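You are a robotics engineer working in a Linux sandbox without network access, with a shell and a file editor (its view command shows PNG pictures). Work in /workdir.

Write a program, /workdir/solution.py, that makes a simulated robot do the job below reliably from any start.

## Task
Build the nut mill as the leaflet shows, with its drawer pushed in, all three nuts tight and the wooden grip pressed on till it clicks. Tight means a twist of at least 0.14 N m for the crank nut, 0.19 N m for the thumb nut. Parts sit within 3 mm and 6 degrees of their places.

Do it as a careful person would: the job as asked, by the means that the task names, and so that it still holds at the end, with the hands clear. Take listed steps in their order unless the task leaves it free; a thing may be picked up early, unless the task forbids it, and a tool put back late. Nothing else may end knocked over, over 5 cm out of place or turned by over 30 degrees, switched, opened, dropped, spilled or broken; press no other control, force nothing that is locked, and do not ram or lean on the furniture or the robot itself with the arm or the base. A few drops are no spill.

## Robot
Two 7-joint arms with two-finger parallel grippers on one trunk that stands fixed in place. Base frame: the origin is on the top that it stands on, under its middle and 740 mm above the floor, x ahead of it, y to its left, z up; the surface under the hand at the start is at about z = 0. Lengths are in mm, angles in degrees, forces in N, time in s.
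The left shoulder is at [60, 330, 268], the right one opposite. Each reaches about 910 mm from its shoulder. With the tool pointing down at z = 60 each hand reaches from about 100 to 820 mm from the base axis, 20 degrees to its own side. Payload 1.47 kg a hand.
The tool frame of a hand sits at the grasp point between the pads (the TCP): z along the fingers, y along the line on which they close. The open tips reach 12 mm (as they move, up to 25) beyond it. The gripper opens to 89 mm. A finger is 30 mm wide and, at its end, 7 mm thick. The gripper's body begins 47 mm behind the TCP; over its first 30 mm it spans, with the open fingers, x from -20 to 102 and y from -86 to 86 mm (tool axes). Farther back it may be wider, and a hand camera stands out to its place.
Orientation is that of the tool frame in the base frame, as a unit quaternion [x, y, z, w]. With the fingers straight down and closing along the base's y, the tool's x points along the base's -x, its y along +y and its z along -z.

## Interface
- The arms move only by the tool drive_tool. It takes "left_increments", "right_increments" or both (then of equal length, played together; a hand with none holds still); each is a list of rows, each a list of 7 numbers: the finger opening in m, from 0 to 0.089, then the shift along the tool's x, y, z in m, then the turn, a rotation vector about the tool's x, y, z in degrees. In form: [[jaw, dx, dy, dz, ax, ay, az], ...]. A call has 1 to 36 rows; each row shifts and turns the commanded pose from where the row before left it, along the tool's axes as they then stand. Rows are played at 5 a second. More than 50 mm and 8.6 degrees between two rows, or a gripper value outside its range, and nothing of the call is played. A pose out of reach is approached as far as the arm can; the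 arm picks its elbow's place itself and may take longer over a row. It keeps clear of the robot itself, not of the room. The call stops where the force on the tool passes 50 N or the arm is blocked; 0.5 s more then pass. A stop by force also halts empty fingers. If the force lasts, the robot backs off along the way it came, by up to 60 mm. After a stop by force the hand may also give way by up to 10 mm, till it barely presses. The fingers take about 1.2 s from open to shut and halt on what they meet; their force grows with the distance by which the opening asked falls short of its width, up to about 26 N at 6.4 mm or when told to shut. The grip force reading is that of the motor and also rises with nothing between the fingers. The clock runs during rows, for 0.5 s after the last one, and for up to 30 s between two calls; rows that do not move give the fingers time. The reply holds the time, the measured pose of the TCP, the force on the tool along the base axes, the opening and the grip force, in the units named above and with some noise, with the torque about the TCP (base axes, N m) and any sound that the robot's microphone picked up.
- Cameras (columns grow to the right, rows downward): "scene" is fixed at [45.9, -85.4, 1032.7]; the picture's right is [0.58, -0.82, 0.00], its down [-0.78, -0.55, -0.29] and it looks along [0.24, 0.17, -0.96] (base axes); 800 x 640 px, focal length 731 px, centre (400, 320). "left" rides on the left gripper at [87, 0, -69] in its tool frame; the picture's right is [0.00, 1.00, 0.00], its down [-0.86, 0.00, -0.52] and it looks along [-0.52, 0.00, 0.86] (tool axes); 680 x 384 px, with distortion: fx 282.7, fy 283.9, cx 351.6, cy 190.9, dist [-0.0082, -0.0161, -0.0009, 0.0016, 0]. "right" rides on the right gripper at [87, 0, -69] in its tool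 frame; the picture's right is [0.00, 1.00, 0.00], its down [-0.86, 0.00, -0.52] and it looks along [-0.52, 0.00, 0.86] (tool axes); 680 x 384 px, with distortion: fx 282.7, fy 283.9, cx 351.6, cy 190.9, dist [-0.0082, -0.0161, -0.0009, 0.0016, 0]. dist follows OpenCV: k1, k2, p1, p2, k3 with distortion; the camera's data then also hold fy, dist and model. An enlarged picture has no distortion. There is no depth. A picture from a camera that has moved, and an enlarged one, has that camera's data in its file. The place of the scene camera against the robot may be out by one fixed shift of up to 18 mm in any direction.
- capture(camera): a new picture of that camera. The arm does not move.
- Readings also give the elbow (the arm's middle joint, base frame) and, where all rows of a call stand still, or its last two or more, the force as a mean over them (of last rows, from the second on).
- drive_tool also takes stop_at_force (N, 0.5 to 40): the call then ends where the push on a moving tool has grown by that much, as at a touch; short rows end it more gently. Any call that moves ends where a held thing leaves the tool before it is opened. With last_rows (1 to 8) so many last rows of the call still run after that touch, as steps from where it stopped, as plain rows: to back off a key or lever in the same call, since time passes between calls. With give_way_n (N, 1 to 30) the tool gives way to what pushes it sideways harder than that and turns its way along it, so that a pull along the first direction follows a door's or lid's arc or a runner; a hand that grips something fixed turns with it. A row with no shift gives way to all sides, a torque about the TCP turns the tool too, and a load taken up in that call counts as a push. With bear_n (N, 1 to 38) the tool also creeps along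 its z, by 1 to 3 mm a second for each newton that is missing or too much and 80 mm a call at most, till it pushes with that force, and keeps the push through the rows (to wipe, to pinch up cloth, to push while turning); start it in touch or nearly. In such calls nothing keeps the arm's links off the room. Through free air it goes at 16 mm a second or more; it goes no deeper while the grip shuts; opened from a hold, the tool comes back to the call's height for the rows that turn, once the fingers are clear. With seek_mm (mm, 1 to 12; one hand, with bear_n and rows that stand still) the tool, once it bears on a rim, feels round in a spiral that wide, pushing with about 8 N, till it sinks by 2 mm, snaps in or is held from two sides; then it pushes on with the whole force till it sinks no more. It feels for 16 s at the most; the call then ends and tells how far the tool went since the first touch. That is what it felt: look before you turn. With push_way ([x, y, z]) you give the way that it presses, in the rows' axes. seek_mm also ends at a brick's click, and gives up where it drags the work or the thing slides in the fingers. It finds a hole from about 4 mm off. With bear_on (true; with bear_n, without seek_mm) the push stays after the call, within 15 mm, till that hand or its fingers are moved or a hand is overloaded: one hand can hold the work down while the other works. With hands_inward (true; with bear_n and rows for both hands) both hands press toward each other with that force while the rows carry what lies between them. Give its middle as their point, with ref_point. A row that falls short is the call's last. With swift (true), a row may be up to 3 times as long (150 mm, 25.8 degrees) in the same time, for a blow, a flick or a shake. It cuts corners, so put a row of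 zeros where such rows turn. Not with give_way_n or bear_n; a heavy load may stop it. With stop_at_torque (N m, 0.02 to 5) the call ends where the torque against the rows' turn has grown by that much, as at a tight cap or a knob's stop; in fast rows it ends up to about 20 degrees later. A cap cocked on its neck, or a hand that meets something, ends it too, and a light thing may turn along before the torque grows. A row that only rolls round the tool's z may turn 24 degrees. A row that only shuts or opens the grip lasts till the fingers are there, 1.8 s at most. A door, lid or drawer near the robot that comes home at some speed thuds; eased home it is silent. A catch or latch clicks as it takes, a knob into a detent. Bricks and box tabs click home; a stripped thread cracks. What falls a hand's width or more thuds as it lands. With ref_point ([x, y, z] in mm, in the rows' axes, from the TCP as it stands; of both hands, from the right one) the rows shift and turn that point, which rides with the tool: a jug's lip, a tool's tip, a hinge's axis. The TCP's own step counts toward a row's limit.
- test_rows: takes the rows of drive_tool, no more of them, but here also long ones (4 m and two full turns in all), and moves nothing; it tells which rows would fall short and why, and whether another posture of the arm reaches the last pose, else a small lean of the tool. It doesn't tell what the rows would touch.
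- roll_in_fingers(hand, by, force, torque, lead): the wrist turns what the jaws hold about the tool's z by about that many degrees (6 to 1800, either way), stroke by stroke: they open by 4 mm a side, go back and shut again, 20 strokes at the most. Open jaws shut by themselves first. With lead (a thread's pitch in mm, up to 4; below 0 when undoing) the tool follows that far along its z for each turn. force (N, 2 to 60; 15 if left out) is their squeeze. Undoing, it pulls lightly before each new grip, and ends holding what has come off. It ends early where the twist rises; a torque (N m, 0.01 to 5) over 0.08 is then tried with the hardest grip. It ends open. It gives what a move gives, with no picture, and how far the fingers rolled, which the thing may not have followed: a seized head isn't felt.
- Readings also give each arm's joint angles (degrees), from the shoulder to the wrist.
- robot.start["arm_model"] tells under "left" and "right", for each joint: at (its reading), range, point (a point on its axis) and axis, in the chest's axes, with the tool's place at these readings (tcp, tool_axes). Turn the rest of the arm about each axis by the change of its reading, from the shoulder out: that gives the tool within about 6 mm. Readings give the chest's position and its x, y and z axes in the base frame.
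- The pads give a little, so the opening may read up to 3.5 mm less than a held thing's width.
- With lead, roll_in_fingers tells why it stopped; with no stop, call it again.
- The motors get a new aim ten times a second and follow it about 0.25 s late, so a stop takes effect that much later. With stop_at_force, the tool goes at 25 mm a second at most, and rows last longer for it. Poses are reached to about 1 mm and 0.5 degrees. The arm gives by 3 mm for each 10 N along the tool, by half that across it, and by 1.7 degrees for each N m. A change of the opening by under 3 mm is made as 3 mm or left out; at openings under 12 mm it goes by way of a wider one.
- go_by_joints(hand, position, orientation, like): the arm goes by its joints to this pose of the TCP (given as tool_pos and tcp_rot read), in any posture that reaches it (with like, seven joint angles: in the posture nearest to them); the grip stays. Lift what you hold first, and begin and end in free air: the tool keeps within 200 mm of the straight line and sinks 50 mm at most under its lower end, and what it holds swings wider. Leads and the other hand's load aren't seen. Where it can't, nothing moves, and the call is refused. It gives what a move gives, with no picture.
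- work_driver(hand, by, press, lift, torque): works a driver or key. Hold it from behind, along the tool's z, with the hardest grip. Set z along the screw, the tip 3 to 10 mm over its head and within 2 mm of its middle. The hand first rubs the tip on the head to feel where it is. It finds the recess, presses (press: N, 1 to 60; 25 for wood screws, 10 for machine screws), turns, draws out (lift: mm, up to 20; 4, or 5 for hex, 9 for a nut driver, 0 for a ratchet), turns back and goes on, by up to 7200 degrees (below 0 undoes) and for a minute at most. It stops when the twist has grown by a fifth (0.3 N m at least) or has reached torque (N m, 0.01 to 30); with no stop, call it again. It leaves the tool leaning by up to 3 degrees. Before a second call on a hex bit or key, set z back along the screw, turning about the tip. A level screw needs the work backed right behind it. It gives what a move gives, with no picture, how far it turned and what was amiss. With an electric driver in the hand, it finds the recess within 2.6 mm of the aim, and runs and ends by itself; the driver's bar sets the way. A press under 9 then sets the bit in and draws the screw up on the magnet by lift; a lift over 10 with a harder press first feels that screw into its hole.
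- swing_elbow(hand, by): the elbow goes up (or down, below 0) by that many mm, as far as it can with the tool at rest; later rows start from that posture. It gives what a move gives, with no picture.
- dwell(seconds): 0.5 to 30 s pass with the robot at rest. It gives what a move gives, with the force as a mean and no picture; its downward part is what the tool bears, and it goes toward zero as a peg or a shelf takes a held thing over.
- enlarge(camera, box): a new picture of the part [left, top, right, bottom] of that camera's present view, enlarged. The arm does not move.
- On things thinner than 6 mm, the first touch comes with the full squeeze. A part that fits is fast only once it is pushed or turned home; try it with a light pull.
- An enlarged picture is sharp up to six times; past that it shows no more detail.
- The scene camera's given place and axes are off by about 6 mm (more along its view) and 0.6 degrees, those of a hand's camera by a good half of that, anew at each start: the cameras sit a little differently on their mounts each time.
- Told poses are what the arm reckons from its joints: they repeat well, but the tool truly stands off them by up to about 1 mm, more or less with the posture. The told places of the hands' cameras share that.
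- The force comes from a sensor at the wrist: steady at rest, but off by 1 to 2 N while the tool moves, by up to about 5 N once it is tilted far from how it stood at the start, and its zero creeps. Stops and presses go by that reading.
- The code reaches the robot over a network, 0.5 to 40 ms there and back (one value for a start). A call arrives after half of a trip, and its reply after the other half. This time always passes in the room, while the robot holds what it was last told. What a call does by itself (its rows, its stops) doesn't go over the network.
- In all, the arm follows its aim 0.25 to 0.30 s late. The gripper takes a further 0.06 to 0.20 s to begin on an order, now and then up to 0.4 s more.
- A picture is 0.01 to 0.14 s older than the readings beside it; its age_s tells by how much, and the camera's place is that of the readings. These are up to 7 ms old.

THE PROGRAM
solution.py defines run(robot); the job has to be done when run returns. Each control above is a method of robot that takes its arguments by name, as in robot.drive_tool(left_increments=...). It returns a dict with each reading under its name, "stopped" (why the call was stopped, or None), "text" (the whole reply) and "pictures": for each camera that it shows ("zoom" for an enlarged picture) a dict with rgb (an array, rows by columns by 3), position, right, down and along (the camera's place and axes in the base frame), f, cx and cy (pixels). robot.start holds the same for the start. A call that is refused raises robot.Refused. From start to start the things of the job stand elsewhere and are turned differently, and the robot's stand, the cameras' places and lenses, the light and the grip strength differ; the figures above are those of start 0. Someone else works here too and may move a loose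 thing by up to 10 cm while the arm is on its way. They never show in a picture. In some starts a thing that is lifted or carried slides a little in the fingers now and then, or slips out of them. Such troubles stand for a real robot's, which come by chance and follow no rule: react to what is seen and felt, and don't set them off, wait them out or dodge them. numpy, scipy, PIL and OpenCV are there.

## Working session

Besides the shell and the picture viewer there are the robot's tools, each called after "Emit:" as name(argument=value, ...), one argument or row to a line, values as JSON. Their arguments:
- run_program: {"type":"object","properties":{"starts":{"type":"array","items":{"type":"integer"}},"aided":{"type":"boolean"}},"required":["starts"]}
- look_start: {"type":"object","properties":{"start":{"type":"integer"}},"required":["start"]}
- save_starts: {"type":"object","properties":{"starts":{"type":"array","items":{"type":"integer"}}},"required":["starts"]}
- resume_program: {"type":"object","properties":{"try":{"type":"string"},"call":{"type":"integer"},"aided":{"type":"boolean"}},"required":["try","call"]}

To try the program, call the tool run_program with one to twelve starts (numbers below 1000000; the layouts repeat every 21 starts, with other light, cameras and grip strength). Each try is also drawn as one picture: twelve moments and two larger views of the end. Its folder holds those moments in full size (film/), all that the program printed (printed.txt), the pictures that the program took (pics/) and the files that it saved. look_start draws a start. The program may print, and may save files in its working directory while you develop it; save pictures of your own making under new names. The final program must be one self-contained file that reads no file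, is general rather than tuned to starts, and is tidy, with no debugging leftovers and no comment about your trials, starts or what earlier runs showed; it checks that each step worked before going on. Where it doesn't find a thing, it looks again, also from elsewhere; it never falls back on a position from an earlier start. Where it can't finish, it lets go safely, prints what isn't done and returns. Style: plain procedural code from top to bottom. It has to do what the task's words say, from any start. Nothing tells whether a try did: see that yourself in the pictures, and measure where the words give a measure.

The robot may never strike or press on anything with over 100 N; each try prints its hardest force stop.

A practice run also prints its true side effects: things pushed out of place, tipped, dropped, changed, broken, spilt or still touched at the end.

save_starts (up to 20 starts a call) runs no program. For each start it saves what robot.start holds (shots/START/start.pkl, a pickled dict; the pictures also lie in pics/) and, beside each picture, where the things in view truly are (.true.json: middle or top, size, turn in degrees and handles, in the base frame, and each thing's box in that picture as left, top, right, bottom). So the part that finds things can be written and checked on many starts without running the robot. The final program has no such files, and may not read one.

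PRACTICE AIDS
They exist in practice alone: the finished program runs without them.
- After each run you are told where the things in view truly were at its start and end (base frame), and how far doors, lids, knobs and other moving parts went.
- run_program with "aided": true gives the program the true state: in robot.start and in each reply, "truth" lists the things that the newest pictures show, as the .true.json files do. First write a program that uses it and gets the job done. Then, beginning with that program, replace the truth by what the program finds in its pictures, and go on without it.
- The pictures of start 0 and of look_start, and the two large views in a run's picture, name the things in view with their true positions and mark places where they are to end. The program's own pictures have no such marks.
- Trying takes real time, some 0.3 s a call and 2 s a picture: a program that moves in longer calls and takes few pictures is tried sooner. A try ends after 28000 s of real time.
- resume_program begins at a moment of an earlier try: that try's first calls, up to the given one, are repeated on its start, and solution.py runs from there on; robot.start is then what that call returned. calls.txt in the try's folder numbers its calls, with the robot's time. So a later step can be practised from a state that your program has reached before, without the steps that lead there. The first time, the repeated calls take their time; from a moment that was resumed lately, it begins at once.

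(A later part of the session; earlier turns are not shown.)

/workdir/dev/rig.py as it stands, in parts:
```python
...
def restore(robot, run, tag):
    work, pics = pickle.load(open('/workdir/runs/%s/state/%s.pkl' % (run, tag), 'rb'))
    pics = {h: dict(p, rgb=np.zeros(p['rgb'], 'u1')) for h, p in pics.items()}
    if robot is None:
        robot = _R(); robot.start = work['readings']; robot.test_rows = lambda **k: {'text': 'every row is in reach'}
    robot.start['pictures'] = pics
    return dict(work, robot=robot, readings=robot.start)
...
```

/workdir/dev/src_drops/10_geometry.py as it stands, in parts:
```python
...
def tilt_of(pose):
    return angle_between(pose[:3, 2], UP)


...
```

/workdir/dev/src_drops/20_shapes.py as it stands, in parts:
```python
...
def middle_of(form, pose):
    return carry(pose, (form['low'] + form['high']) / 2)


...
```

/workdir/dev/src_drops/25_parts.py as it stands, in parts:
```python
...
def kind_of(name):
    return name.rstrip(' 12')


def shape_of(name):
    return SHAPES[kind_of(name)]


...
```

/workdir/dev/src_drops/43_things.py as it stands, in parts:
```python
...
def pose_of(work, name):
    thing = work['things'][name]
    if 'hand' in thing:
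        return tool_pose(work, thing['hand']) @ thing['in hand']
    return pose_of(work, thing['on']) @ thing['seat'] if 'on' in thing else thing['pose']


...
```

Emit:
run_program(
  starts=[43,46,47,48,49,50,54,55],
  aided=true,
)

```text
start 43: the program ran to its end; ended at 830 s after 701 calls; force stops 0; side effects: mill burr was dropped, not set down; mill shaft was dropped, not set down; mill drawer was dropped, not set down; mill collar was dropped, not set down; picture: runs/042_start43/film.png
truly, at the start (base frame, mm): mill body middle [400.0, 69.0, 73.0], turned -90.0 degrees; meal drawer middle [139.0, 16.0, 19.0], turned -121.0 degrees; burr ring middle [382.0, 413.0, 12.0], turned 6.0 degrees; cone shaft middle [416.0, -132.0, 73.0], turned -94.0 degrees; brass hopper middle [459.0, 239.0, 26.0], turned -153.0 degrees; bridge bar middle [371.0, -129.0, 23.0], turned -94.0 degrees; nylon bush middle [279.0, 98.0, 5.0], turned 134.0 degrees; knurled collar middle [296.0, 44.0, 8.0], turned -115.0 degrees; crank arm middle [569.0, -222.0, 19.0], turned 24.0 degrees; long spacer middle [475.0, -86.0, 30.0], turned -174.0 degrees; long spacer middle [478.0, 357.0, 30.0], turned -60.0 degrees; wooden grip middle [187.0, -75.0, 12.0], turned 176.0 degrees; crank nut middle [415.0, -257.0, 9.0], turned 102.0 degrees; thumb nut middle [68.0, -140.0, 9.0], turned 77.0 degrees; thumb nut middle [514.0, 64.0, 9.0], turned -132.0 degrees; leaflet middle [647.0, 60.0, 135.0], turned -90.0 degrees
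truly, at the end (base frame, mm): mill body middle [400.0, 69.0, 73.0], turned -90.0 degrees; meal drawer middle [447.0, -115.0, 32.0], turned -58.0 degrees; burr ring middle [392.0, 447.0, 12.0], turned -1.0 degrees; cone shaft middle [447.0, 38.0, 71.0], turned -95.0 degrees; brass hopper middle [518.0, 252.0, 33.0], turned -105.0 degrees; bridge bar middle [371.0, -130.0, 23.0], turned -94.0 degrees; nylon bush middle [412.0, 72.0, 69.0], turned -149.0 degrees; knurled collar middle [498.0, 83.0, 13.0], turned -119.0 degrees; crank arm middle [569.0, -222.0, 19.0], turned 24.0 degrees; long spacer middle [489.0, -42.0, 10.0], turned -162.0 degrees; long spacer middle [435.0, 400.0, 10.0], turned -95.0 degrees; wooden grip middle [344.0, -282.0, 12.0], turned 15.0 degrees; crank nut middle [511.0, -468.0, 9.0], turned -81.0 degrees; thumb nut middle [70.0, -147.0, 9.0], turned 79.0 degrees; thumb nut middle [514.0, 64.0, 9.0], turned -132.0 degrees; parts board middle [374.0, -130.0, 9.0], turned -93.0 degrees
At 83 s: cannot take.
At 172 s: cannot take.
At 367 s: cannot take.

start 46: the program ran to its end; ended at 984 s after 826 calls; force stops 0; side effects: mill collar was dropped, not set down; mill crank was dropped, not set down; mill hopper was dropped, not set down; picture: runs/042_start46/film.png
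truly, at the start (base frame, mm): mill body middle [454.0, 489.0, 73.0], turned 97.0 degrees; meal drawer middle [245.0, 628.0, 19.0], turned -90.0 degrees; burr ring middle [211.0, 397.0, 12.0], turned 32.0 degrees; cone shaft middle [507.0, 237.0, 73.0], turned -92.0 degrees; brass hopper middle [398.0, 712.0, 26.0], turned -176.0 degrees; bridge bar middle [462.0, 239.0, 23.0], turned -92.0 degrees; nylon bush middle [155.0, 270.0, 5.0], turned -21.0 degrees; knurled collar middle [258.0, 289.0, 8.0], turned 68.0 degrees; crank arm middle [535.0, 141.0, 22.0], turned -60.0 degrees; long spacer middle [249.0, 711.0, 30.0], turned -112.0 degrees; long spacer middle [513.0, 621.0, 30.0], turned 171.0 degrees; wooden grip middle [215.0, 107.0, 12.0], turned 97.0 degrees; crank nut middle [283.0, 338.0, 9.0], turned -24.0 degrees; thumb nut middle [207.0, 524.0, 9.0], turned -69.0 degrees; thumb nut middle [311.0, 478.0, 9.0], turned 18.0 degrees; kulfi mould middle [321.0, 26.0, 43.0], turned 90.0 degrees
truly, at the end (base frame, mm): mill body middle [454.0, 489.0, 73.0], turned 97.0 degrees; meal drawer middle [242.0, 614.0, 19.0], turned -25.0 degrees; burr ring middle [550.0, 198.0, 16.0], turned 50.0 degrees; cone shaft middle [499.0, 290.0, 27.0], turned 93.0 degrees; brass hopper middle [508.0, 267.0, 51.0], turned 132.0 degrees; bridge bar middle [461.0, 238.0, 23.0], turned -92.0 degrees; nylon bush middle [155.0, 270.0, 5.0], turned -21.0 degrees; knurled collar middle [230.0, 368.0, 8.0], turned -28.0 degrees; crank arm middle [510.0, 134.0, 22.0], turned -51.0 degrees; long spacer middle [197.0, 696.0, 10.0], turned 116.0 degrees; long spacer middle [491.0, 625.0, 30.0], turned -173.0 degrees; wooden grip middle [462.0, 491.0, 76.0], turned -137.0 degrees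; crank nut middle [460.0, 201.0, 37.0], turned -33.0 degrees; thumb nut middle [207.0, 523.0, 9.0], turned -76.0 degrees; thumb nut middle [288.0, 465.0, 9.0], turned 13.0 degrees; bamboo stick middle [428.0, -505.0, 74.0], turned 90.0 degrees
At 81 s: cannot take.
At 720 s: cannot take.

start 47: the program ran to its end; ended at 744 s after 681 calls; force stops 0; side effects: mill shaft was dropped, not set down; mill hopper was dropped, not set down; mill crank was dropped, not set down; mill drawer was dropped, not set down; picture: runs/042_start47/film.png
truly, at the start (base frame, mm): mill body middle [443.0, 494.0, 73.0], turned 101.0 degrees; meal drawer middle [311.0, 735.0, 19.0], turned -74.0 degrees; burr ring middle [304.0, 592.0, 12.0], turned 175.0 degrees; cone shaft middle [464.0, 283.0, 73.0], turned -96.0 degrees; brass hopper middle [452.0, 742.0, 26.0], turned -64.0 degrees; bridge bar middle [419.0, 288.0, 23.0], turned -96.0 degrees; nylon bush middle [301.0, 511.0, 5.0], turned 166.0 degrees; knurled collar middle [234.0, 210.0, 8.0], turned 53.0 degrees; crank arm middle [192.0, 531.0, 16.0], turned 83.0 degrees; long spacer middle [426.0, 618.0, 30.0], turned -157.0 degrees; long spacer middle [415.0, 843.0, 30.0], turned 175.0 degrees; wooden grip middle [166.0, 424.0, 12.0], turned 136.0 degrees; crank nut middle [254.0, 271.0, 9.0], turned 140.0 degrees; thumb nut middle [279.0, 455.0, 9.0], turned 20.0 degrees; thumb nut middle [320.0, 247.0, 9.0], turned 79.0 degrees; kulfi mould middle [321.0, 26.0, 43.0], turned 90.0 degrees
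truly, at the end (base frame, mm): 
At 83 s: cannot take.

start 48: the program ran to its end; ended at 982 s after 821 calls; force stops 0; side effects: none; picture: runs/042_start48/film.png
truly, at the start (base frame, mm): mill body middle [402.0, 348.0, 73.0], turned -92.0 degrees; meal drawer middle [278.0, 593.0, 19.0], turned -152.0 degrees; burr ring middle [281.0, 364.0, 12.0], turned -156.0 degrees; cone shaft middle [477.0, 135.0, 73.0], turned -92.0 degrees; brass hopper middle [469.0, 620.0, 26.0], turned 144.0 degrees; bridge bar middle [432.0, 137.0, 23.0], turned -92.0 degrees; nylon bush middle [509.0, 318.0, 5.0], turned -42.0 degrees; knurled collar middle [636.0, 89.0, 8.0], turned 138.0 degrees; crank arm middle [264.0, 130.0, 16.0], turned -12.0 degrees; long spacer middle [217.0, 395.0, 30.0], turned 130.0 degrees; long spacer middle [328.0, 743.0, 30.0], turned 70.0 degrees; wooden grip middle [183.0, 37.0, 12.0], turned -168.0 degrees; crank nut middle [262.0, 299.0, 9.0], turned 23.0 degrees; thumb nut middle [165.0, 284.0, 9.0], turned -70.0 degrees; thumb nut middle [303.0, 209.0, 9.0], turned -35.0 degrees; kulfi mould middle [321.0, -74.0, 43.0], turned 90.0 degrees
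truly, at the end (base frame, mm): mill body middle [402.0, 348.0, 73.0], turned -92.0 degrees; meal drawer middle [277.0, 594.0, 19.0], turned -152.0 degrees; burr ring middle [321.0, 339.0, 17.0], turned -162.0 degrees; cone shaft middle [496.0, 225.0, 13.0], turned -7.0 degrees; brass hopper middle [391.0, 511.0, 34.0], turned 155.0 degrees; bridge bar middle [432.0, 137.0, 23.0], turned -92.0 degrees; nylon bush middle [464.0, 89.0, 13.0], turned -26.0 degrees; knurled collar middle [638.0, 91.0, 8.0], turned 137.0 degrees; crank arm middle [268.0, 187.0, 7.0], turned -9.0 degrees; long spacer middle [216.0, 235.0, 10.0], turned -164.0 degrees; long spacer middle [353.0, 241.0, 10.0], turned 128.0 degrees; wooden grip middle [506.0, 78.0, 13.0], turned -180.0 degrees; crank nut middle [468.0, 164.0, 17.0], turned 26.0 degrees; thumb nut middle [165.0, 284.0, 9.0], turned -70.0 degrees; thumb nut middle [532.0, 84.0, 9.0], turned 133.0 degrees; parts board middle [435.0, 137.0, 9.0], turned -92.0 degrees
At 82 s: cannot take.
At 550 s: something is in the way of the fingers at the thumb nut 2.
At 795 s: the drawer has slipped out of the left hand.

start 49: the program ran to its end; ended at 905 s after 760 calls; force stops 0; side effects: mill shaft was dropped, not set down; mill collar was dropped, not set down; mill hopper was dropped, not set down; mill burr was dropped, not set down; picture: runs/042_start49/film.png
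truly, at the start (base frame, mm): mill body middle [230.0, 472.0, 73.0], turned -158.0 degrees; meal drawer middle [567.0, 710.0, 19.0], turned 113.0 degrees; burr ring middle [408.0, 396.0, 12.0], turned 109.0 degrees; cone shaft middle [437.0, 193.0, 73.0], turned -88.0 degrees; bridge bar middle [392.0, 192.0, 23.0], turned -88.0 degrees; nylon bush middle [257.0, 164.0, 5.0], turned 116.0 degrees; knurled collar middle [193.0, 162.0, 8.0], turned 128.0 degrees; crank arm middle [483.0, 111.0, 21.0], turned 145.0 degrees; long spacer middle [420.0, 737.0, 30.0], turned 121.0 degrees; long spacer middle [461.0, 546.0, 30.0], turned 148.0 degrees; wooden grip middle [270.0, 70.0, 20.0], turned 123.0 degrees; crank nut middle [80.0, 188.0, 9.0], turned 15.0 degrees; thumb nut middle [409.0, 503.0, 9.0], turned 55.0 degrees; thumb nut middle [271.0, 347.0, 9.0], turned -131.0 degrees; leaflet middle [597.0, 410.0, 135.0], turned -90.0 degrees; kulfi mould middle [271.0, -24.0, 43.0], turned 90.0 degrees
truly, at the end (base frame, mm): mill body middle [230.0, 472.0, 73.0], turned -158.0 degrees; meal drawer middle [575.0, 718.0, 19.0], turned 132.0 degrees; burr ring middle [392.0, 374.0, 12.0], turned 88.0 degrees; cone shaft middle [478.0, 162.0, 18.0], turned -138.0 degrees; brass hopper middle [429.0, 95.0, 39.0], turned -159.0 degrees; bridge bar middle [391.0, 192.0, 23.0], turned -92.0 degrees; nylon bush middle [243.0, 400.0, 10.0], turned 178.0 degrees; knurled collar middle [221.0, 180.0, 13.0], turned 78.0 degrees; crank arm middle [498.0, 109.0, 20.0], turned 137.0 degrees; long spacer middle [437.0, 673.0, 10.0], turned 39.0 degrees; long spacer middle [456.0, 555.0, 10.0], turned -102.0 degrees; wooden grip middle [307.0, 35.0, 20.0], turned 129.0 degrees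; crank nut middle [415.0, 184.0, 21.0], turned 57.0 degrees; thumb nut middle [410.0, 538.0, 9.0], turned 50.0 degrees; thumb nut middle [235.0, 370.0, 9.0], turned 152.0 degrees; bamboo stick middle [378.0, -555.0, 74.0], turned 90.0 degrees
At 68 s: cannot take.
At 708 s: cannot take.

start 50: the program ran to its end; ended at 941 s after 722 calls; force stops 0; side effects: mill shaft was dropped, not set down; mill collar was dropped, not set down; mill nut0 was dropped, not set down; picture: runs/042_start50/film.png
truly, at the start (base frame, mm): mill body middle [346.0, 58.0, 73.0], turned -20.0 degrees; meal drawer middle [169.0, 98.0, 19.0], turned 7.0 degrees; burr ring middle [311.0, 396.0, 12.0], turned -158.0 degrees; cone shaft middle [463.0, -168.0, 73.0], turned -93.0 degrees; brass hopper middle [571.0, 375.0, 26.0], turned -37.0 degrees; bridge bar middle [418.0, -165.0, 23.0], turned -93.0 degrees; nylon bush middle [419.0, 219.0, 5.0], turned -148.0 degrees; knurled collar middle [206.0, -101.0, 8.0], turned -82.0 degrees; crank arm middle [477.0, 126.0, 16.0], turned -83.0 degrees; long spacer middle [318.0, 248.0, 30.0], turned 156.0 degrees; long spacer middle [431.0, 175.0, 30.0], turned -105.0 degrees; wooden grip middle [490.0, 8.0, 12.0], turned 127.0 degrees; crank nut middle [210.0, -21.0, 9.0], turned 159.0 degrees; thumb nut middle [319.0, -244.0, 9.0], turned -36.0 degrees; thumb nut middle [247.0, -202.0, 9.0], turned -21.0 degrees; parts board middle [421.0, -165.0, 9.0], turned -93.0 degrees
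truly, at the end (base frame, mm): mill body middle [346.0, 60.0, 73.0], turned -19.0 degrees; meal drawer middle [394.0, -170.0, 44.0], turned -4.0 degrees; burr ring middle [342.0, 360.0, 12.0], turned -171.0 degrees; cone shaft middle [506.0, -143.0, 13.0], turned -122.0 degrees; brass hopper middle [547.0, 348.0, 26.0], turned -29.0 degrees; bridge bar middle [418.0, -165.0, 23.0], turned -93.0 degrees; nylon bush middle [421.0, 207.0, 5.0], turned -132.0 degrees; knurled collar middle [354.0, 51.0, 77.0], turned 174.0 degrees; crank arm middle [306.0, 71.0, 80.0], turned -101.0 degrees; long spacer middle [348.0, 256.0, 10.0], turned 170.0 degrees; long spacer middle [431.0, 239.0, 15.0], turned -8.0 degrees; wooden grip middle [505.0, -22.0, 12.0], turned 180.0 degrees; crank nut middle [211.0, -18.0, 9.0], turned 166.0 degrees; thumb nut middle [516.0, -166.0, 9.0], turned 106.0 degrees; thumb nut middle [253.0, -204.0, 9.0], turned -81.0 degrees; parts board middle [421.0, -165.0, 9.0], turned -93.0 degrees
At 79 s: cannot take.
At 198 s: something is in the way of the fingers at the bush.
At 721 s: the thumb nut 1 has slipped out of the left hand.

start 54: the program ran to its end; ended at 917 s after 795 calls; force stops 0; side effects: none; picture: runs/042_start54/film.png
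truly, at the start (base frame, mm): mill body middle [438.0, 413.0, 73.0], turned -175.0 degrees; meal drawer middle [101.0, 644.0, 19.0], turned 50.0 degrees; burr ring middle [404.0, 675.0, 12.0], turned -117.0 degrees; cone shaft middle [490.0, 235.0, 73.0], turned -90.0 degrees; brass hopper middle [368.0, 799.0, 26.0], turned 118.0 degrees; bridge bar middle [445.0, 235.0, 23.0], turned -90.0 degrees; nylon bush middle [242.0, 450.0, 5.0], turned -144.0 degrees; knurled collar middle [212.0, 312.0, 8.0], turned 50.0 degrees; crank arm middle [286.0, 344.0, 16.0], turned -81.0 degrees; long spacer middle [236.0, 555.0, 30.0], turned -97.0 degrees; long spacer middle [643.0, 733.0, 30.0], turned -2.0 degrees; wooden grip middle [264.0, 501.0, 12.0], turned -40.0 degrees; crank nut middle [251.0, 194.0, 9.0], turned -71.0 degrees; thumb nut middle [284.0, 88.0, 9.0], turned -148.0 degrees; thumb nut middle [293.0, 238.0, 9.0], turned 78.0 degrees; kulfi mould middle [321.0, 26.0, 43.0], turned 90.0 degrees
truly, at the end (base frame, mm): mill body middle [438.0, 413.0, 73.0], turned -175.0 degrees; meal drawer middle [139.0, 656.0, 19.0], turned 54.0 degrees; burr ring middle [417.0, 441.0, 80.0], turned -115.0 degrees; cone shaft middle [537.0, 698.0, 9.0], turned 5.0 degrees; brass hopper middle [519.0, 190.0, 39.0], turned 92.0 degrees; bridge bar middle [445.0, 235.0, 23.0], turned -90.0 degrees; nylon bush middle [200.0, 479.0, 5.0], turned -123.0 degrees; knurled collar middle [212.0, 312.0, 8.0], turned 50.0 degrees; crank arm middle [229.0, 338.0, 16.0], turned -69.0 degrees; long spacer middle [288.0, 471.0, 10.0], turned -28.0 degrees; long spacer middle [416.0, 186.0, 24.0], turned 5.0 degrees; wooden grip middle [325.0, 293.0, 12.0], turned 36.0 degrees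; crank nut middle [117.0, 204.0, 11.0], turned -7.0 degrees; thumb nut middle [186.0, 110.0, 9.0], turned -35.0 degrees; thumb nut middle [177.0, 306.0, 9.0], turned 5.0 degrees; parts board middle [448.0, 235.0, 9.0], turned -90.0 degrees
At 81 s: cannot take.
At 692 s: cannot take.

start 55: the program ran to its end; ended at 1003 s after 789 calls; force stops 0; side effects: mill drawer was dropped, not set down; mill crank was dropped, not set down; mill collar was dropped, not set down; mill hopper was dropped, not set down; picture: runs/042_start55/film.png
truly, at the start (base frame, mm): mill body middle [482.0, 381.0, 73.0], turned -179.0 degrees; meal drawer middle [198.0, 110.0, 19.0], turned -149.0 degrees; burr ring middle [394.0, 0.0, 12.0], turned -9.0 degrees; cone shaft middle [491.0, -143.0, 73.0], turned -72.0 degrees; brass hopper middle [316.0, 379.0, 26.0], turned -10.0 degrees; bridge bar middle [448.0, -157.0, 23.0], turned -72.0 degrees; nylon bush middle [123.0, -135.0, 5.0], turned 3.0 degrees; knurled collar middle [306.0, -30.0, 8.0], turned 20.0 degrees; crank arm middle [187.0, -50.0, 16.0], turned 178.0 degrees; long spacer middle [505.0, 26.0, 30.0], turned 133.0 degrees; long spacer middle [429.0, 91.0, 30.0], turned -126.0 degrees; wooden grip middle [236.0, -120.0, 12.0], turned 86.0 degrees; crank nut middle [199.0, -283.0, 9.0], turned 89.0 degrees; thumb nut middle [477.0, 107.0, 9.0], turned 115.0 degrees; thumb nut middle [207.0, -225.0, 9.0], turned 137.0 degrees; parts board middle [451.0, -156.0, 9.0], turned -72.0 degrees
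truly, at the end (base frame, mm): mill body middle [482.0, 381.0, 73.0], turned -179.0 degrees; meal drawer middle [362.0, -212.0, 24.0], turned 48.0 degrees; burr ring middle [396.0, -42.0, 12.0], turned -11.0 degrees; cone shaft middle [490.0, -143.0, 73.0], turned -79.0 degrees; brass hopper middle [448.0, 209.0, 26.0], turned 107.0 degrees; bridge bar middle [449.0, -157.0, 23.0], turned -71.0 degrees; knurled collar middle [364.0, 8.0, 13.0], turned -29.0 degrees; crank arm middle [270.0, -42.0, 16.0], turned 53.0 degrees; long spacer middle [463.0, -11.0, 10.0], turned 111.0 degrees; long spacer middle [430.0, 91.0, 30.0], turned -129.0 degrees; wooden grip middle [369.0, -66.0, 12.0], turned 25.0 degrees; crank nut middle [423.0, -196.0, 27.0], turned 86.0 degrees; thumb nut middle [503.0, 158.0, 9.0], turned 101.0 degrees; thumb nut middle [421.0, -172.0, 17.0], turned 116.0 degrees; parts board middle [451.0, -156.0, 9.0], turned -72.0 degrees; kulfi mould middle [321.0, -374.0, 43.0], turned 90.0 degrees
At 80 s: cannot take.
At 186 s: the thumb nut 2 is not where it was.
At 213 s: the crank has slipped out of the left hand.
```

```bash
cd /workdir; grep -B6 -A3 'MISHAP.*slipped' runs/042_start{48,50,55}/log.txt | grep -v 'File\|~~\|\^\^\|^--' | cut -c17-200 | grep -v '^\S*-  *\(return\|raise\|step\|r =\|if\|for\|reply\|call\|go_\|rise\|set_\|take\)' | head -30; grep -A3 'gripped' runs/042_start55/log.txt | grep -A3 'crank t' | cut -c1-200;  grep -A3 'gripped thumb nut 1' runs/042_start50/log.txt | cut -c1-200; for s in 43 48 54 55; do echo $s; grep 'DROPPED\|thud' runs/042_start$s/log.txt | cut -c1-100; done
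```

```text
/log.txt-DROPPED crank nut [472.2 150.7 201.9] y-55.1 t147.4
/log.txt-STEP make_safe 638 MB 272
/log.txt-STEP drop 638 MB 272
/log.txt-   measure drawer [277.5 592.6  -0. ] y-151.8 t0.0 moved [-0.4 -0.3 -0. ] -0.1 score ['0.46', '0.28']
/log.txt-#652 gripped drawer t793 [268.7 608.8  36.5] h118 F [0.0, 0.2, 0.5] op 55.2 cpu214
/log.txt-   held drawer [-0.1 -0.1 -0. ] 0.35
/log.txt:MISHAP the drawer has slipped out of the left hand
/log.txt-CHECKPOINT mishap653 call 653
/log.txt-STEP make_safe 653 MB 272
/log.txt-STEP drop 654 MB 272
/log.txt-   no route left [320. 560. 300.] y40.0 t180.0
/log.txt-STEP make_safe 581 MB 281
/log.txt-STEP drop 581 MB 281
/log.txt-   measure thumb nut 1 [ 247.  -201.2   -0. ] y0.0 t0.0 moved [-1.4 -0.1 -0. ] 0.0 score ['0.69']
/log.txt-#594 gripped thumb nut 1 t720 [ 247.2 -201.    28.9] h-75 F [0.5, -0.4, 0.3] op 26.0 cpu194
/log.txt-   held thumb nut 1 [-0.2  0.4 -0. ] 0.69
/log.txt:MISHAP the thumb nut 1 has slipped out of the left hand
/log.txt-CHECKPOINT mishap595 call 595
/log.txt-STEP make_safe 595 MB 281
/log.txt-CHECKPOINT before2 call 596
/log.txt-CHECKPOINT mishap142 call 142
/log.txt-STEP make_safe 142 MB 282
/log.txt-STEP drop 143 MB 282
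/log.txt-   measure crank [224.4 -51.1   0.8] y178.4 t0.7 moved [-0.7  0.5 -0.2] 0.1 score ['0.78']
/log.txt-#161 gripped crank t210 [195.8 -50.   27.6] h-2 F [-0.2, 0.1, -0.3] op 19.9 cpu73
/log.txt-   held crank [-0.  -0.2 -0. ] 0.68
/log.txt:MISHAP the crank has slipped out of the left hand
/log.txt-CHECKPOINT mishap163 call 163
/log.txt-STEP make_safe 163 MB 282
/log.txt-CHECKPOINT before0 call 164
#161 gripped crank t210 [195.8 -50.   27.6] h-2 F [-0.2, 0.1, -0.3] op 19.9 cpu73
   held crank [-0.  -0.2 -0. ] 0.68
MISHAP the crank has slipped out of the left hand
CHECKPOINT mishap163 call 163
#594 gripped thumb nut 1 t720 [ 247.2 -201.    28.9] h-75 F [0.5, -0.4, 0.3] op 26.0 cpu194
   held thumb nut 1 [-0.2  0.4 -0. ] 0.69
MISHAP the thumb nut 1 has slipped out of the left hand
CHECKPOINT mishap595 call 595
43
DROPPED shaft [379.6  33.6 347.4] y-23.9 t172.4
   #130 drive_tool: heard: thud
DROPPED crank nut [ 412.5 -220.2  141.6] y-72.4 t143.5
DROPPED hopper [440.9 243.5  92.8] y-14.9 t176.0
   #277 drive_tool: heard: thud
DROPPED bush [270.6  64.9 139. ] y-12.8 t168.2
   #300 drive_tool: heard: thud
DROPPED grip [ 338.1 -179.6  175.3] y-72.2 t171.9
   #320 drive_tool: heard: thud, thud
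DROPPED collar [405.5  59.6 200. ] y13.4 t155.4
DROPPED ring [394.5 424.  176.9] y18.4 t170.1
   #483 drive_tool: heard: thud
DROPPED spacer 2 [499.5 -84.7 176. ] y-33.8 t174.1
DROPPED thumb nut 2 [  74.9 -150.1   81.3] y165.0 t164.8
   #536 drive_tool: heard: thud
DROPPED drawer [ 372.7 -147.7  224. ] y-37.0 t174.9
   #557 drive_tool: heard: thud
DROPPED spacer 1 [470.3 392.4 183.8] y-10.3 t167.5
48
DROPPED shaft [479.3 157.9 170.8] y48.9 t149.9
DROPPED collar [637.   89.5  63.5] y-60.0 t179.9
DROPPED hopper [440.8 600.5 132.7] y35.1 t148.2
   #174 drive_tool: heard: thud
DROPPED spacer 1 [211.6 362.4 186.5] y47.8 t149.9
DROPPED spacer 2 [422.3 182.4 163.5] y-78.0 t173.0
   #379 drive_tool: heard: thud
DROPPED thumb nut 1 [443.1 107.2 183.1] y9.0 t146.8
DROPPED grip [443.5 132.3 107.2] y-100.1 t145.9
DROPPED ring [313.4 327.6 112.8] y-7.6 t166.0
   #616 drive_tool: heard: thud
DROPPED bush [461.3  90.8 212.3] y157.0 t173.9
   #636 drive_tool: heard: thud
DROPPED crank nut [472.2 150.7 201.9] y-55.1 t147.4
DROPPED crank [276.  158.2  82.2] y-16.1 t164.6
54
DROPPED shaft [417.1 443.4 284.6] y-22.8 t171.4
DROPPED drawer [130.8 658.   86.8] y134.9 t168.3
   #159 drive_tool: heard: thud
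DROPPED grip [415.6 190.1 175.6] y71.2 t168.6
   #181 drive_tool: heard: thud
DROPPED thumb nut 2 [299.8  76.6 163.8] y108.8 t141.8
DROPPED spacer 1 [273.4 516.4 111.3] y53.9 t174.9
   #350 drive_tool: heard: thud
DROPPED hopper [471.5 197.5 216.9] y29.7 t165.2
   #374 drive_tool: heard: thud
DROPPED crank nut [235.5 175.9 180.9] y13.4 t159.1
   #389 drive_tool: heard: thud
DROPPED bush [271.6 479.9 140.3] y60.0 t169.9
DROPPED crank [271.9 333.4  81.8] y-70.3 t154.8
   #594 drive_tool: heard: thud
DROPPED spacer 2 [409.9 212.8 213.4] y150.1 t162.6
   #619 drive_tool: heard: thud
DROPPED ring [413.7 428.1 200. ] y35.1 t174.4
DROPPED thumb nut 1 [260.  220.2 126.9] y33.2 t175.3
55
DROPPED shaft [ 490.9 -143.4  143.8] y-36.9 t179.7
DROPPED ring [396.7 -36.3  72. ] y-63.0 t172.4
   #274 drive_tool: heard: thud
DROPPED hopper [289.  378.8 213.7] y47.5 t156.5
DROPPED spacer 1 [429.6  91.1 105.9] y-30.2 t179.7
DROPPED spacer 2 [507.6  27.3 131.2] y-54.0 t167.2
DROPPED bush [ 435.5 -172.7   94. ] y-110.8 t162.2
   #372 drive_tool: heard: thud
DROPPED drawer [ 440.3 -144.7  174.1] y-67.2 t176.8
DROPPED collar [344.5  -8.9 160.4] y-56.0 t129.8
DROPPED grip [ 404.6 -132.6  132.3] y-158.2 t170.1
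DROPPED thumb nut 1 [ 406.8 -186.4  119. ] y-91.9 t171.9
DROPPED crank nut [ 422.9 -200.8  102.1] y38.2 t170.4
```

```bash
cd /workdir
cat > dev/t14.py <<'E'
exec(open('/workdir/dev/rig.py').read())
for d in sorted(glob.glob('/workdir/runs/042_start*')):
    run=d.split('/')[-1]
    for k in range(3):
        if not os.path.exists(d+'/state/near%d.pkl'%k): continue
        w=restore(None,run,'near%d'%k)
        for name,o,vs in w['near']:
            same=[(np.linalg.norm(middle_of(shape_of(n),pose_of(w,n))-o['centre']),n) for n in w['things'] if kind_of(n)==kind_of(name)]
            e,n=min(same,default=(999,None))
            print(run[-2:],k,'%-12s'%name,o['centre'],'tilt',o.get('tilt'),'z',o.get('foot_top_z'),vs,'| err %.0f'%e,'tilt %.0f'%tilt_of(pose_of(w,n)) if n else '')
        print('      gone w/o truth:',[g for g in w['gone'] if not any(kind_of(g)==kind_of(x[0]) for x in w['near'])])
E
python dev/t14.py | grep -v 'truth: \[\]'
```

```text
43 0 shaft        [447.0, 38.0, 71.0] tilt 98 z [42.0, 99.0] [226, 228, 232] | err 999 
43 0 crank nut    [511.0, -468.0, 9.0] tilt 180 z [0.0, 18.0] [237, 240, 244] | err 0 tilt 0
43 0 hopper       [518.0, 252.0, 33.0] tilt 75 z [-30.0, 97.0] [248, 251, 255] | err 1 tilt 73
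43 1 bush         [412.0, 72.0, 69.0] tilt 0 z [64.0, 74.0] [422, 425, 429] | err 999 
43 1 grip         [344.0, -282.0, 12.0] tilt 79 z [-10.0, 33.0] [435, 437, 441] | err 1 tilt 82
43 1 collar       [498.0, 83.0, 13.0] tilt 90 z [-6.0, 32.0] [446, 450, 454] | err 2 tilt 90
43 1 ring         [392.0, 447.0, 12.0] tilt 0 z [0.0, 24.0] [459, 461] | err 1 tilt 0
43 2 spacer 2     [489.0, -42.0, 10.0] tilt 90 z [0.0, 19.0] [661, 663, 665] | err 448 tilt 90
43 2 spacer 2     [435.0, 400.0, 10.0] tilt 90 z [-4.0, 23.0] [671, 673, 675] | err 2 tilt 90
43 2 thumb nut 2  [70.0, -147.0, 9.0] tilt 0 z [0.0, 18.0] [681, 684, 686] | err 4 tilt 0
43 2 drawer       [447.0, -115.0, 32.0] tilt 14 z [0.0, 63.0] [692, 694, 697] | err 999 
46 0 shaft        [476.0, 285.0, 33.0] tilt 79 z [4.0, 61.0] [268, 270, 272] | err 999 
46 0 ring         [550.0, 198.0, 16.0] tilt 170 z [-2.0, 34.0] [275, 279, 283] | err 4 tilt 180
46 0 collar       [230.0, 368.0, 8.0] tilt 0 z [0.0, 15.0] [288, 291, 293] | err 1 tilt 0
46 0 crank        [510.0, 134.0, 22.0] tilt 8 z [0.0, 44.0] [297, 299, 301] | err 1 tilt 9
46 1 hopper       [508.0, 262.0, 54.0] tilt 54 z [-10.0, 117.0] [520, 522, 524] | err 999 
46 1 thumb nut 2  [207.0, 523.0, 9.0] tilt 0 z [0.0, 18.0] [529, 531, 533] | err 1 tilt 0
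46 1 spacer 2     [491.0, 625.0, 30.0] tilt 0 z [0.0, 60.0] [538, 540, 544] | err 1 tilt 0
46 1 drawer       [242.0, 614.0, 19.0] tilt 180 z [0.0, 38.0] [549, 551, 553] | err 1 tilt 0
46 1 grip         [462.0, 491.0, 76.0] tilt 80 z [55.0, 97.0] [557, 559, 563] | err 999 
46 2 thumb nut 1  [288.0, 465.0, 9.0] tilt 0 z [0.0, 18.0] [797, 799, 801] | err 1 tilt 0
46 2 crank nut    [460.0, 201.0, 37.0] tilt 0 z [28.0, 46.0] [805, 807, 809] | err 559 tilt 0
46 2 spacer 1     [197.0, 696.0, 10.0] tilt 90 z [-4.0, 23.0] [813, 815, 817] | err 303 tilt 0
47 0 shaft        [365.0, 650.0, 9.0] tilt 96 z [-15.0, 34.0] [266, 268, 270] | err 999 
47 0 drawer       [476.0, 323.0, 28.0] tilt 7 z [3.0, 54.0] [274, 276, 280] | err 769 tilt 90
47 0 collar       [264.0, 197.0, 8.0] tilt 180 z [0.0, 15.0] [285, 287, 289] | err 1 tilt 0
47 0 thumb nut 1  [298.0, 262.0, 9.0] tilt 180 z [0.0, 18.0] [293, 295, 297] | err 1 tilt 0
      gone w/o truth: ['bush', 'crank nut', 'ring', 'hopper', 'grip']
      gone w/o truth: ['spacer 1', 'spacer 2', 'crank', 'thumb nut 2']
48 0 shaft        [496.0, 225.0, 13.0] tilt 100 z [-17.0, 43.0] [276, 278, 280] | err 999 
48 0 collar       [638.0, 91.0, 8.0] tilt 0 z [0.0, 15.0] [285, 287, 300] | err 1 tilt 0
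48 0 hopper       [391.0, 511.0, 34.0] tilt 74 z [-26.0, 94.0] [317, 319, 321] | err 2 tilt 73
48 0 spacer 1     [217.0, 235.0, 10.0] tilt 90 z [-3.0, 22.0] [327, 330, 332] | err 1 tilt 90
48 1 spacer 2     [353.0, 241.0, 10.0] tilt 90 z [-4.0, 23.0] [554, 556, 561] | err 8 tilt 90
48 1 thumb nut 1  [532.0, 84.0, 9.0] tilt 180 z [0.0, 18.0] [566, 568, 572] | err 1 tilt 0
48 1 grip         [506.0, 78.0, 13.0] tilt 85 z [-7.0, 33.0] [576, 578, 582] | err 1 tilt 82
48 1 ring         [321.0, 339.0, 17.0] tilt 15 z [-2.0, 37.0] [587, 591, 593] | err 999 
48 2 bush         [464.0, 89.0, 13.0] tilt 0 z [8.0, 18.0] [781, 784, 789] | err 307 tilt 90
48 2 crank nut    [468.0, 164.0, 17.0] tilt 0 z [8.0, 26.0] [793, 795, 799] | err 999 
48 2 drawer       [277.0, 594.0, 19.0] tilt 0 z [0.0, 38.0] [804, 806, 808] | err 1 tilt 0
48 2 crank        [268.0, 187.0, 7.0] tilt 165 z [-21.0, 34.0] [813, 815, 817] | err 22 tilt 15
49 0 shaft        [478.0, 162.0, 18.0] tilt 105 z [-17.0, 53.0] [261, 265, 269] | err 999 
49 0 bush         [243.0, 400.0, 10.0] tilt 28 z [-2.0, 22.0] [273, 277, 279] | err 5 tilt 0
49 0 thumb nut 1  [410.0, 538.0, 9.0] tilt 0 z [0.0, 18.0] [284, 286, 288] | err 1 tilt 0
49 0 thumb nut 1  [235.0, 370.0, 9.0] tilt 180 z [0.0, 18.0] [293, 296, 298] | err 1 tilt 0
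49 1 spacer 1     [437.0, 673.0, 10.0] tilt 90 z [-3.0, 22.0] [512, 514, 516] | err 1 tilt 90
49 1 spacer 1     [456.0, 555.0, 10.0] tilt 90 z [-4.0, 23.0] [519, 521, 525] | err 6 tilt 90
49 1 ring         [392.0, 374.0, 12.0] tilt 0 z [0.0, 24.0] [529, 531, 533] | err 0 tilt 0
49 1 collar       [221.0, 180.0, 13.0] tilt 90 z [-6.0, 32.0] [538, 540, 542] | err 1 tilt 90
49 1 hopper       [429.0, 95.0, 39.0] tilt 83 z [-22.0, 101.0] [546, 548, 552] | err 999 
49 2 crank nut    [415.0, 184.0, 21.0] tilt 131 z [5.0, 37.0] [722, 724, 726] | err 999 
49 2 grip         [307.0, 35.0, 20.0] tilt 0 z [0.0, 40.0] [729, 731, 733] | err 1 tilt 0
49 2 drawer       [575.0, 718.0, 19.0] tilt 0 z [0.0, 38.0] [746, 748, 760] | err 4 tilt 180
50 0 shaft        [506.0, -144.0, 13.0] tilt 100 z [-17.0, 43.0] [241, 243, 247] | err 999 
50 0 crank nut    [211.0, -18.0, 9.0] tilt 0 z [0.0, 18.0] [252, 254, 256] | err 0 tilt 0
50 0 spacer 2     [431.0, 239.0, 15.0] tilt 101 z [-4.0, 34.0] [262, 265, 268] | err 5 tilt 90
50 1 spacer 1     [348.0, 256.0, 10.0] tilt 90 z [0.0, 19.0] [457, 459, 461] | err 2 tilt 90
50 1 hopper       [547.0, 348.0, 26.0] tilt 0 z [0.0, 52.0] [466, 468, 470] | err 2 tilt 0
50 1 ring         [342.0, 360.0, 12.0] tilt 0 z [0.0, 24.0] [475, 477, 479] | err 0 tilt 0
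50 1 grip         [505.0, -22.0, 12.0] tilt 81 z [-7.0, 31.0] [484, 486, 490] | err 1 tilt 82
50 1 collar       [349.0, 46.0, 77.0] tilt 90 z [60.0, 95.0] [497, 499, 502] | err 999 
50 2 drawer       [394.0, -170.0, 44.0] tilt 17 z [18.0, 71.0] [687, 689, 691] | err 999 
50 2 crank        [306.0, 71.0, 80.0] tilt 0 z [64.0, 96.0] [697, 699, 701] | err 999 
50 2 thumb nut 2  [516.0, -166.0, 9.0] tilt 180 z [0.0, 18.0] [706, 708, 712] | err 1 tilt 0
50 2 thumb nut 2  [253.0, -204.0, 9.0] tilt 0 z [0.0, 18.0] [717, 719, 721] | err 2 tilt 0
54 0 shaft        [537.0, 698.0, 9.0] tilt 96 z [-15.0, 34.0] [273, 277, 281] | err 999 
54 0 drawer       [139.0, 656.0, 19.0] tilt 0 z [0.0, 38.0] [286, 288, 290] | err 2 tilt 0
54 0 grip         [325.0, 293.0, 12.0] tilt 83 z [-6.0, 30.0] [295, 297, 299] | err 1 tilt 82
54 0 thumb nut 2  [186.0, 110.0, 9.0] tilt 180 z [0.0, 18.0] [303, 305, 307] | err 4 tilt 0
54 1 spacer 1     [303.0, 564.0, 10.0] tilt 90 z [-3.0, 22.0] [511, 513, 515] | err 0 tilt 90
54 1 hopper       [519.0, 190.0, 39.0] tilt 83 z [-21.0, 99.0] [520, 524, 528] | err 999 
54 1 crank nut    [117.0, 204.0, 11.0] tilt 90 z [-2.0, 24.0] [534, 538] | err 2 tilt 0
54 1 bush         [200.0, 479.0, 5.0] tilt 0 z [0.0, 10.0] [543, 545, 548] | err 1 tilt 0
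54 1 crank        [229.0, 338.0, 16.0] tilt 0 z [0.0, 32.0] [551, 553, 555] | err 2 tilt 1
54 2 spacer 2     [288.0, 471.0, 10.0] tilt 90 z [-3.0, 22.0] [766, 768, 770] | err 12 tilt 90
54 2 spacer 2     [416.0, 186.0, 24.0] tilt 76 z [4.0, 45.0] [774, 776, 778] | err 320 tilt 90
54 2 ring         [417.0, 441.0, 80.0] tilt 12 z [62.0, 99.0] [782, 784, 788] | err 999 
54 2 thumb nut 1  [177.0, 306.0, 9.0] tilt 180 z [0.0, 18.0] [792, 795] | err 4 tilt 0
55 0 shaft        [490.0, -143.0, 73.0] tilt 0 z [11.0, 135.0] [239, 241, 243] | err 999 
55 0 ring         [396.0, -42.0, 12.0] tilt 0 z [0.0, 24.0] [247, 249, 251] | err 1 tilt 0
55 0 crank        [270.0, -42.0, 16.0] tilt 0 z [0.0, 32.0] [255, 257, 259] | err 2 tilt 0
55 1 hopper       [448.0, 209.0, 26.0] tilt 180 z [0.0, 52.0] [474, 476, 478] | err 1 tilt 180
55 1 spacer 1     [463.0, -11.0, 10.0] tilt 90 z [-4.0, 23.0] [484, 486, 488] | err 1 tilt 90
55 1 spacer 1     [430.0, 91.0, 30.0] tilt 0 z [0.0, 60.0] [495, 497, 499] | err 0 tilt 0
55 1 bush         [373.0, -203.0, 5.0] tilt 180 z [0.0, 10.0] [505, 507, 511] | err 999 
55 1 drawer       [372.0, -205.0, 28.0] tilt 159 z [0.0, 55.0] [515, 517, 519] | err 10 tilt 180
55 2 collar       [364.0, 8.0, 13.0] tilt 90 z [0.0, 27.0] [751, 753, 755] | err 2 tilt 90
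55 2 grip         [369.0, -66.0, 12.0] tilt 86 z [-5.0, 29.0] [762, 764, 766] | err 1 tilt 82
55 2 thumb nut 1  [421.0, -172.0, 17.0] tilt 180 z [8.0, 26.0] [770, 772, 774] | err 340 tilt 0
55 2 crank nut    [423.0, -196.0, 27.0] tilt 0 z [18.0, 36.0] [778, 780, 784] | err 999 
```

```bash
cd /workdir; cat dev/vw.py; cat dev/sv.py; grep -n 'MISHAP\|STEP survey\|NEAR' runs/042_start47/log.txt | cut -c1-150 | head -20; python dev/vw.py 042_start43 3 520 237 240 681 226 228 692 446 422 248
```

```text
"""vw.py run cols width id[:names]... : montage of saved views with overlays (run = 029 or 029_start1)"""
exec(open('/workdir/dev/rig.py').read())
sys.path.insert(0,'/workdir/dev'); from mont import mont
def load(run,i):
    fs=sorted(glob.glob(sorted(glob.glob('/workdir/runs/%s*'%run))[0]+'/views/*.pkl')); f=[f for f in fs if int(os.path.basename(f)[:4])>=int(i)][0]
    d=load_view(f); d['work']=dict(things=d['things'],readings=d['readings']); return d
if __name__=='__main__':
    ims=[]
    for a in sys.argv[4:]:
        i,*names=a.split(':'); d=load(sys.argv[1],i); w=d['work']
        names=list(w['things']) if names==['all'] else [n.replace('_',' ') for n in names]
        im=draw(d['view'],[(shape_of(n),pose_of(w,n)) for n in names if n in w['things'] and len(shape_of(n)['edges'])]); cv2.putText(im,str(d['view']['id']),(5,25),0,.9,(0,255,255),2); ims.append(im)
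    mont(ims,'/workdir/dev/m.png',int(sys.argv[2]),int(sys.argv[3]),1)
"""sv.py run : replays the first survey on saved views"""
exec(open('/workdir/dev/rig.py').read())
OUT=[]
def log(*a): OUT.append(' '.join(map(str,a)))
run=sys.argv[1]; ref=restore(None,run,'survey'); work=restore(None,run,'survey')
D=[load_view(f) for f in sorted(glob.glob('/workdir/runs/%s/views/*.pkl'%run))]
wide=[d['view'] for d in D if d['view']['rgb'].shape[0]>500]; close=[d['view'] for d in D if d['view']['rgb'].shape[0]<500]
work.update(things=D[0]['things'],lens=D[0]['lens'],builder=None,clutter=np.zeros((0,4)))
def tour(work): return wide
def fly_round(work,hand): return close[:5]
def find_front(work,hand): pass
def check_offers(work,offers): log('OFFERS',[(k,round(s,2)) for s,_,k in offers if missing_part(work,k)])
def find_table(*a): pass
survey(work)
err={n:min(gap_between(pose_of(work,n),pose_of(ref,m)) for m in ref['things'] if kind_of(m)==kind_of(n)) for n in work['things'] if any(kind_of(m)==kind_of(n) for m in ref['things'])}
print(run,[l[9:] for l in OUT if 'found b' in l and 'bush' not in l],P(pose_of(work,'body')),'missing',[n for n in PARTS if n not in work['things']],{n:round(float(e),1) for n,e in err.items() if e>1},'lens',[work['lens'][h][:3,3]-ref['lens'][h][:3,3] for h in HANDS],'cpu %.0f'%time.process_time())
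1:STEP survey 0 MB 92
26:MISHAP cannot take
56:STEP survey 182 MB 286
76:NEAR {'name': 'cone shaft', 'centre': [365.0, 650.0, 9.0], 'size': [29.0, 29.0, 124.0], 'yaw': 53.0, 'tilt': 96, 'foot_top_z': [-15.0, 34.0]} [266,
79:NEAR {'name': 'meal drawer', 'centre': [476.0, 323.0, 28.0], 'size': [55.0, 107.0, 38.0], 'yaw': -100.0, 'tilt': 7, 'foot_top_z': [3.0, 54.0]} [274
82:NEAR {'name': 'knurled collar', 'centre': [264.0, 197.0, 8.0], 'size': [28.0, 27.0, 15.0], 'yaw': -85.0, 'tilt': 180, 'foot_top_z': [0.0, 15.0]} [2
85:NEAR {'name': 'thumb nut', 'centre': [298.0, 262.0, 9.0], 'size': [26.0, 26.0, 18.0], 'yaw': -110.0, 'tilt': 180, 'foot_top_z': [0.0, 18.0]} [293, 
122:STEP survey 406 MB 286
176:STEP survey 573 MB 286
```

View /workdir/dev/m.png

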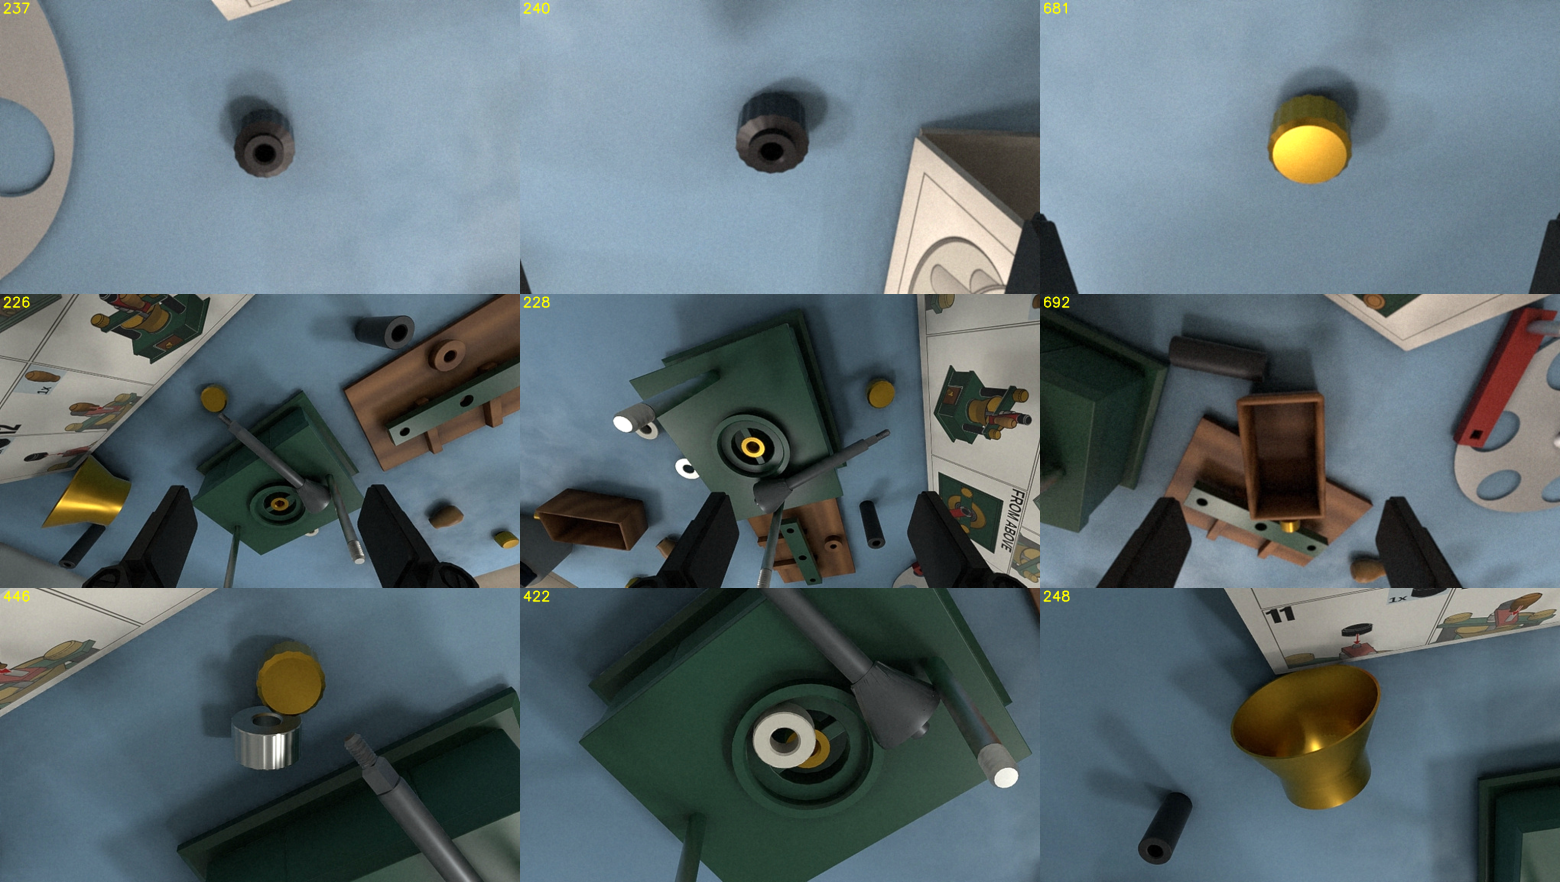

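```bash
cd /workdir; python dev/vw.py 042_start48 3 600 276:board 278:board 280:board 781:board 793:board 813:crank
```

```text
(no output)
```

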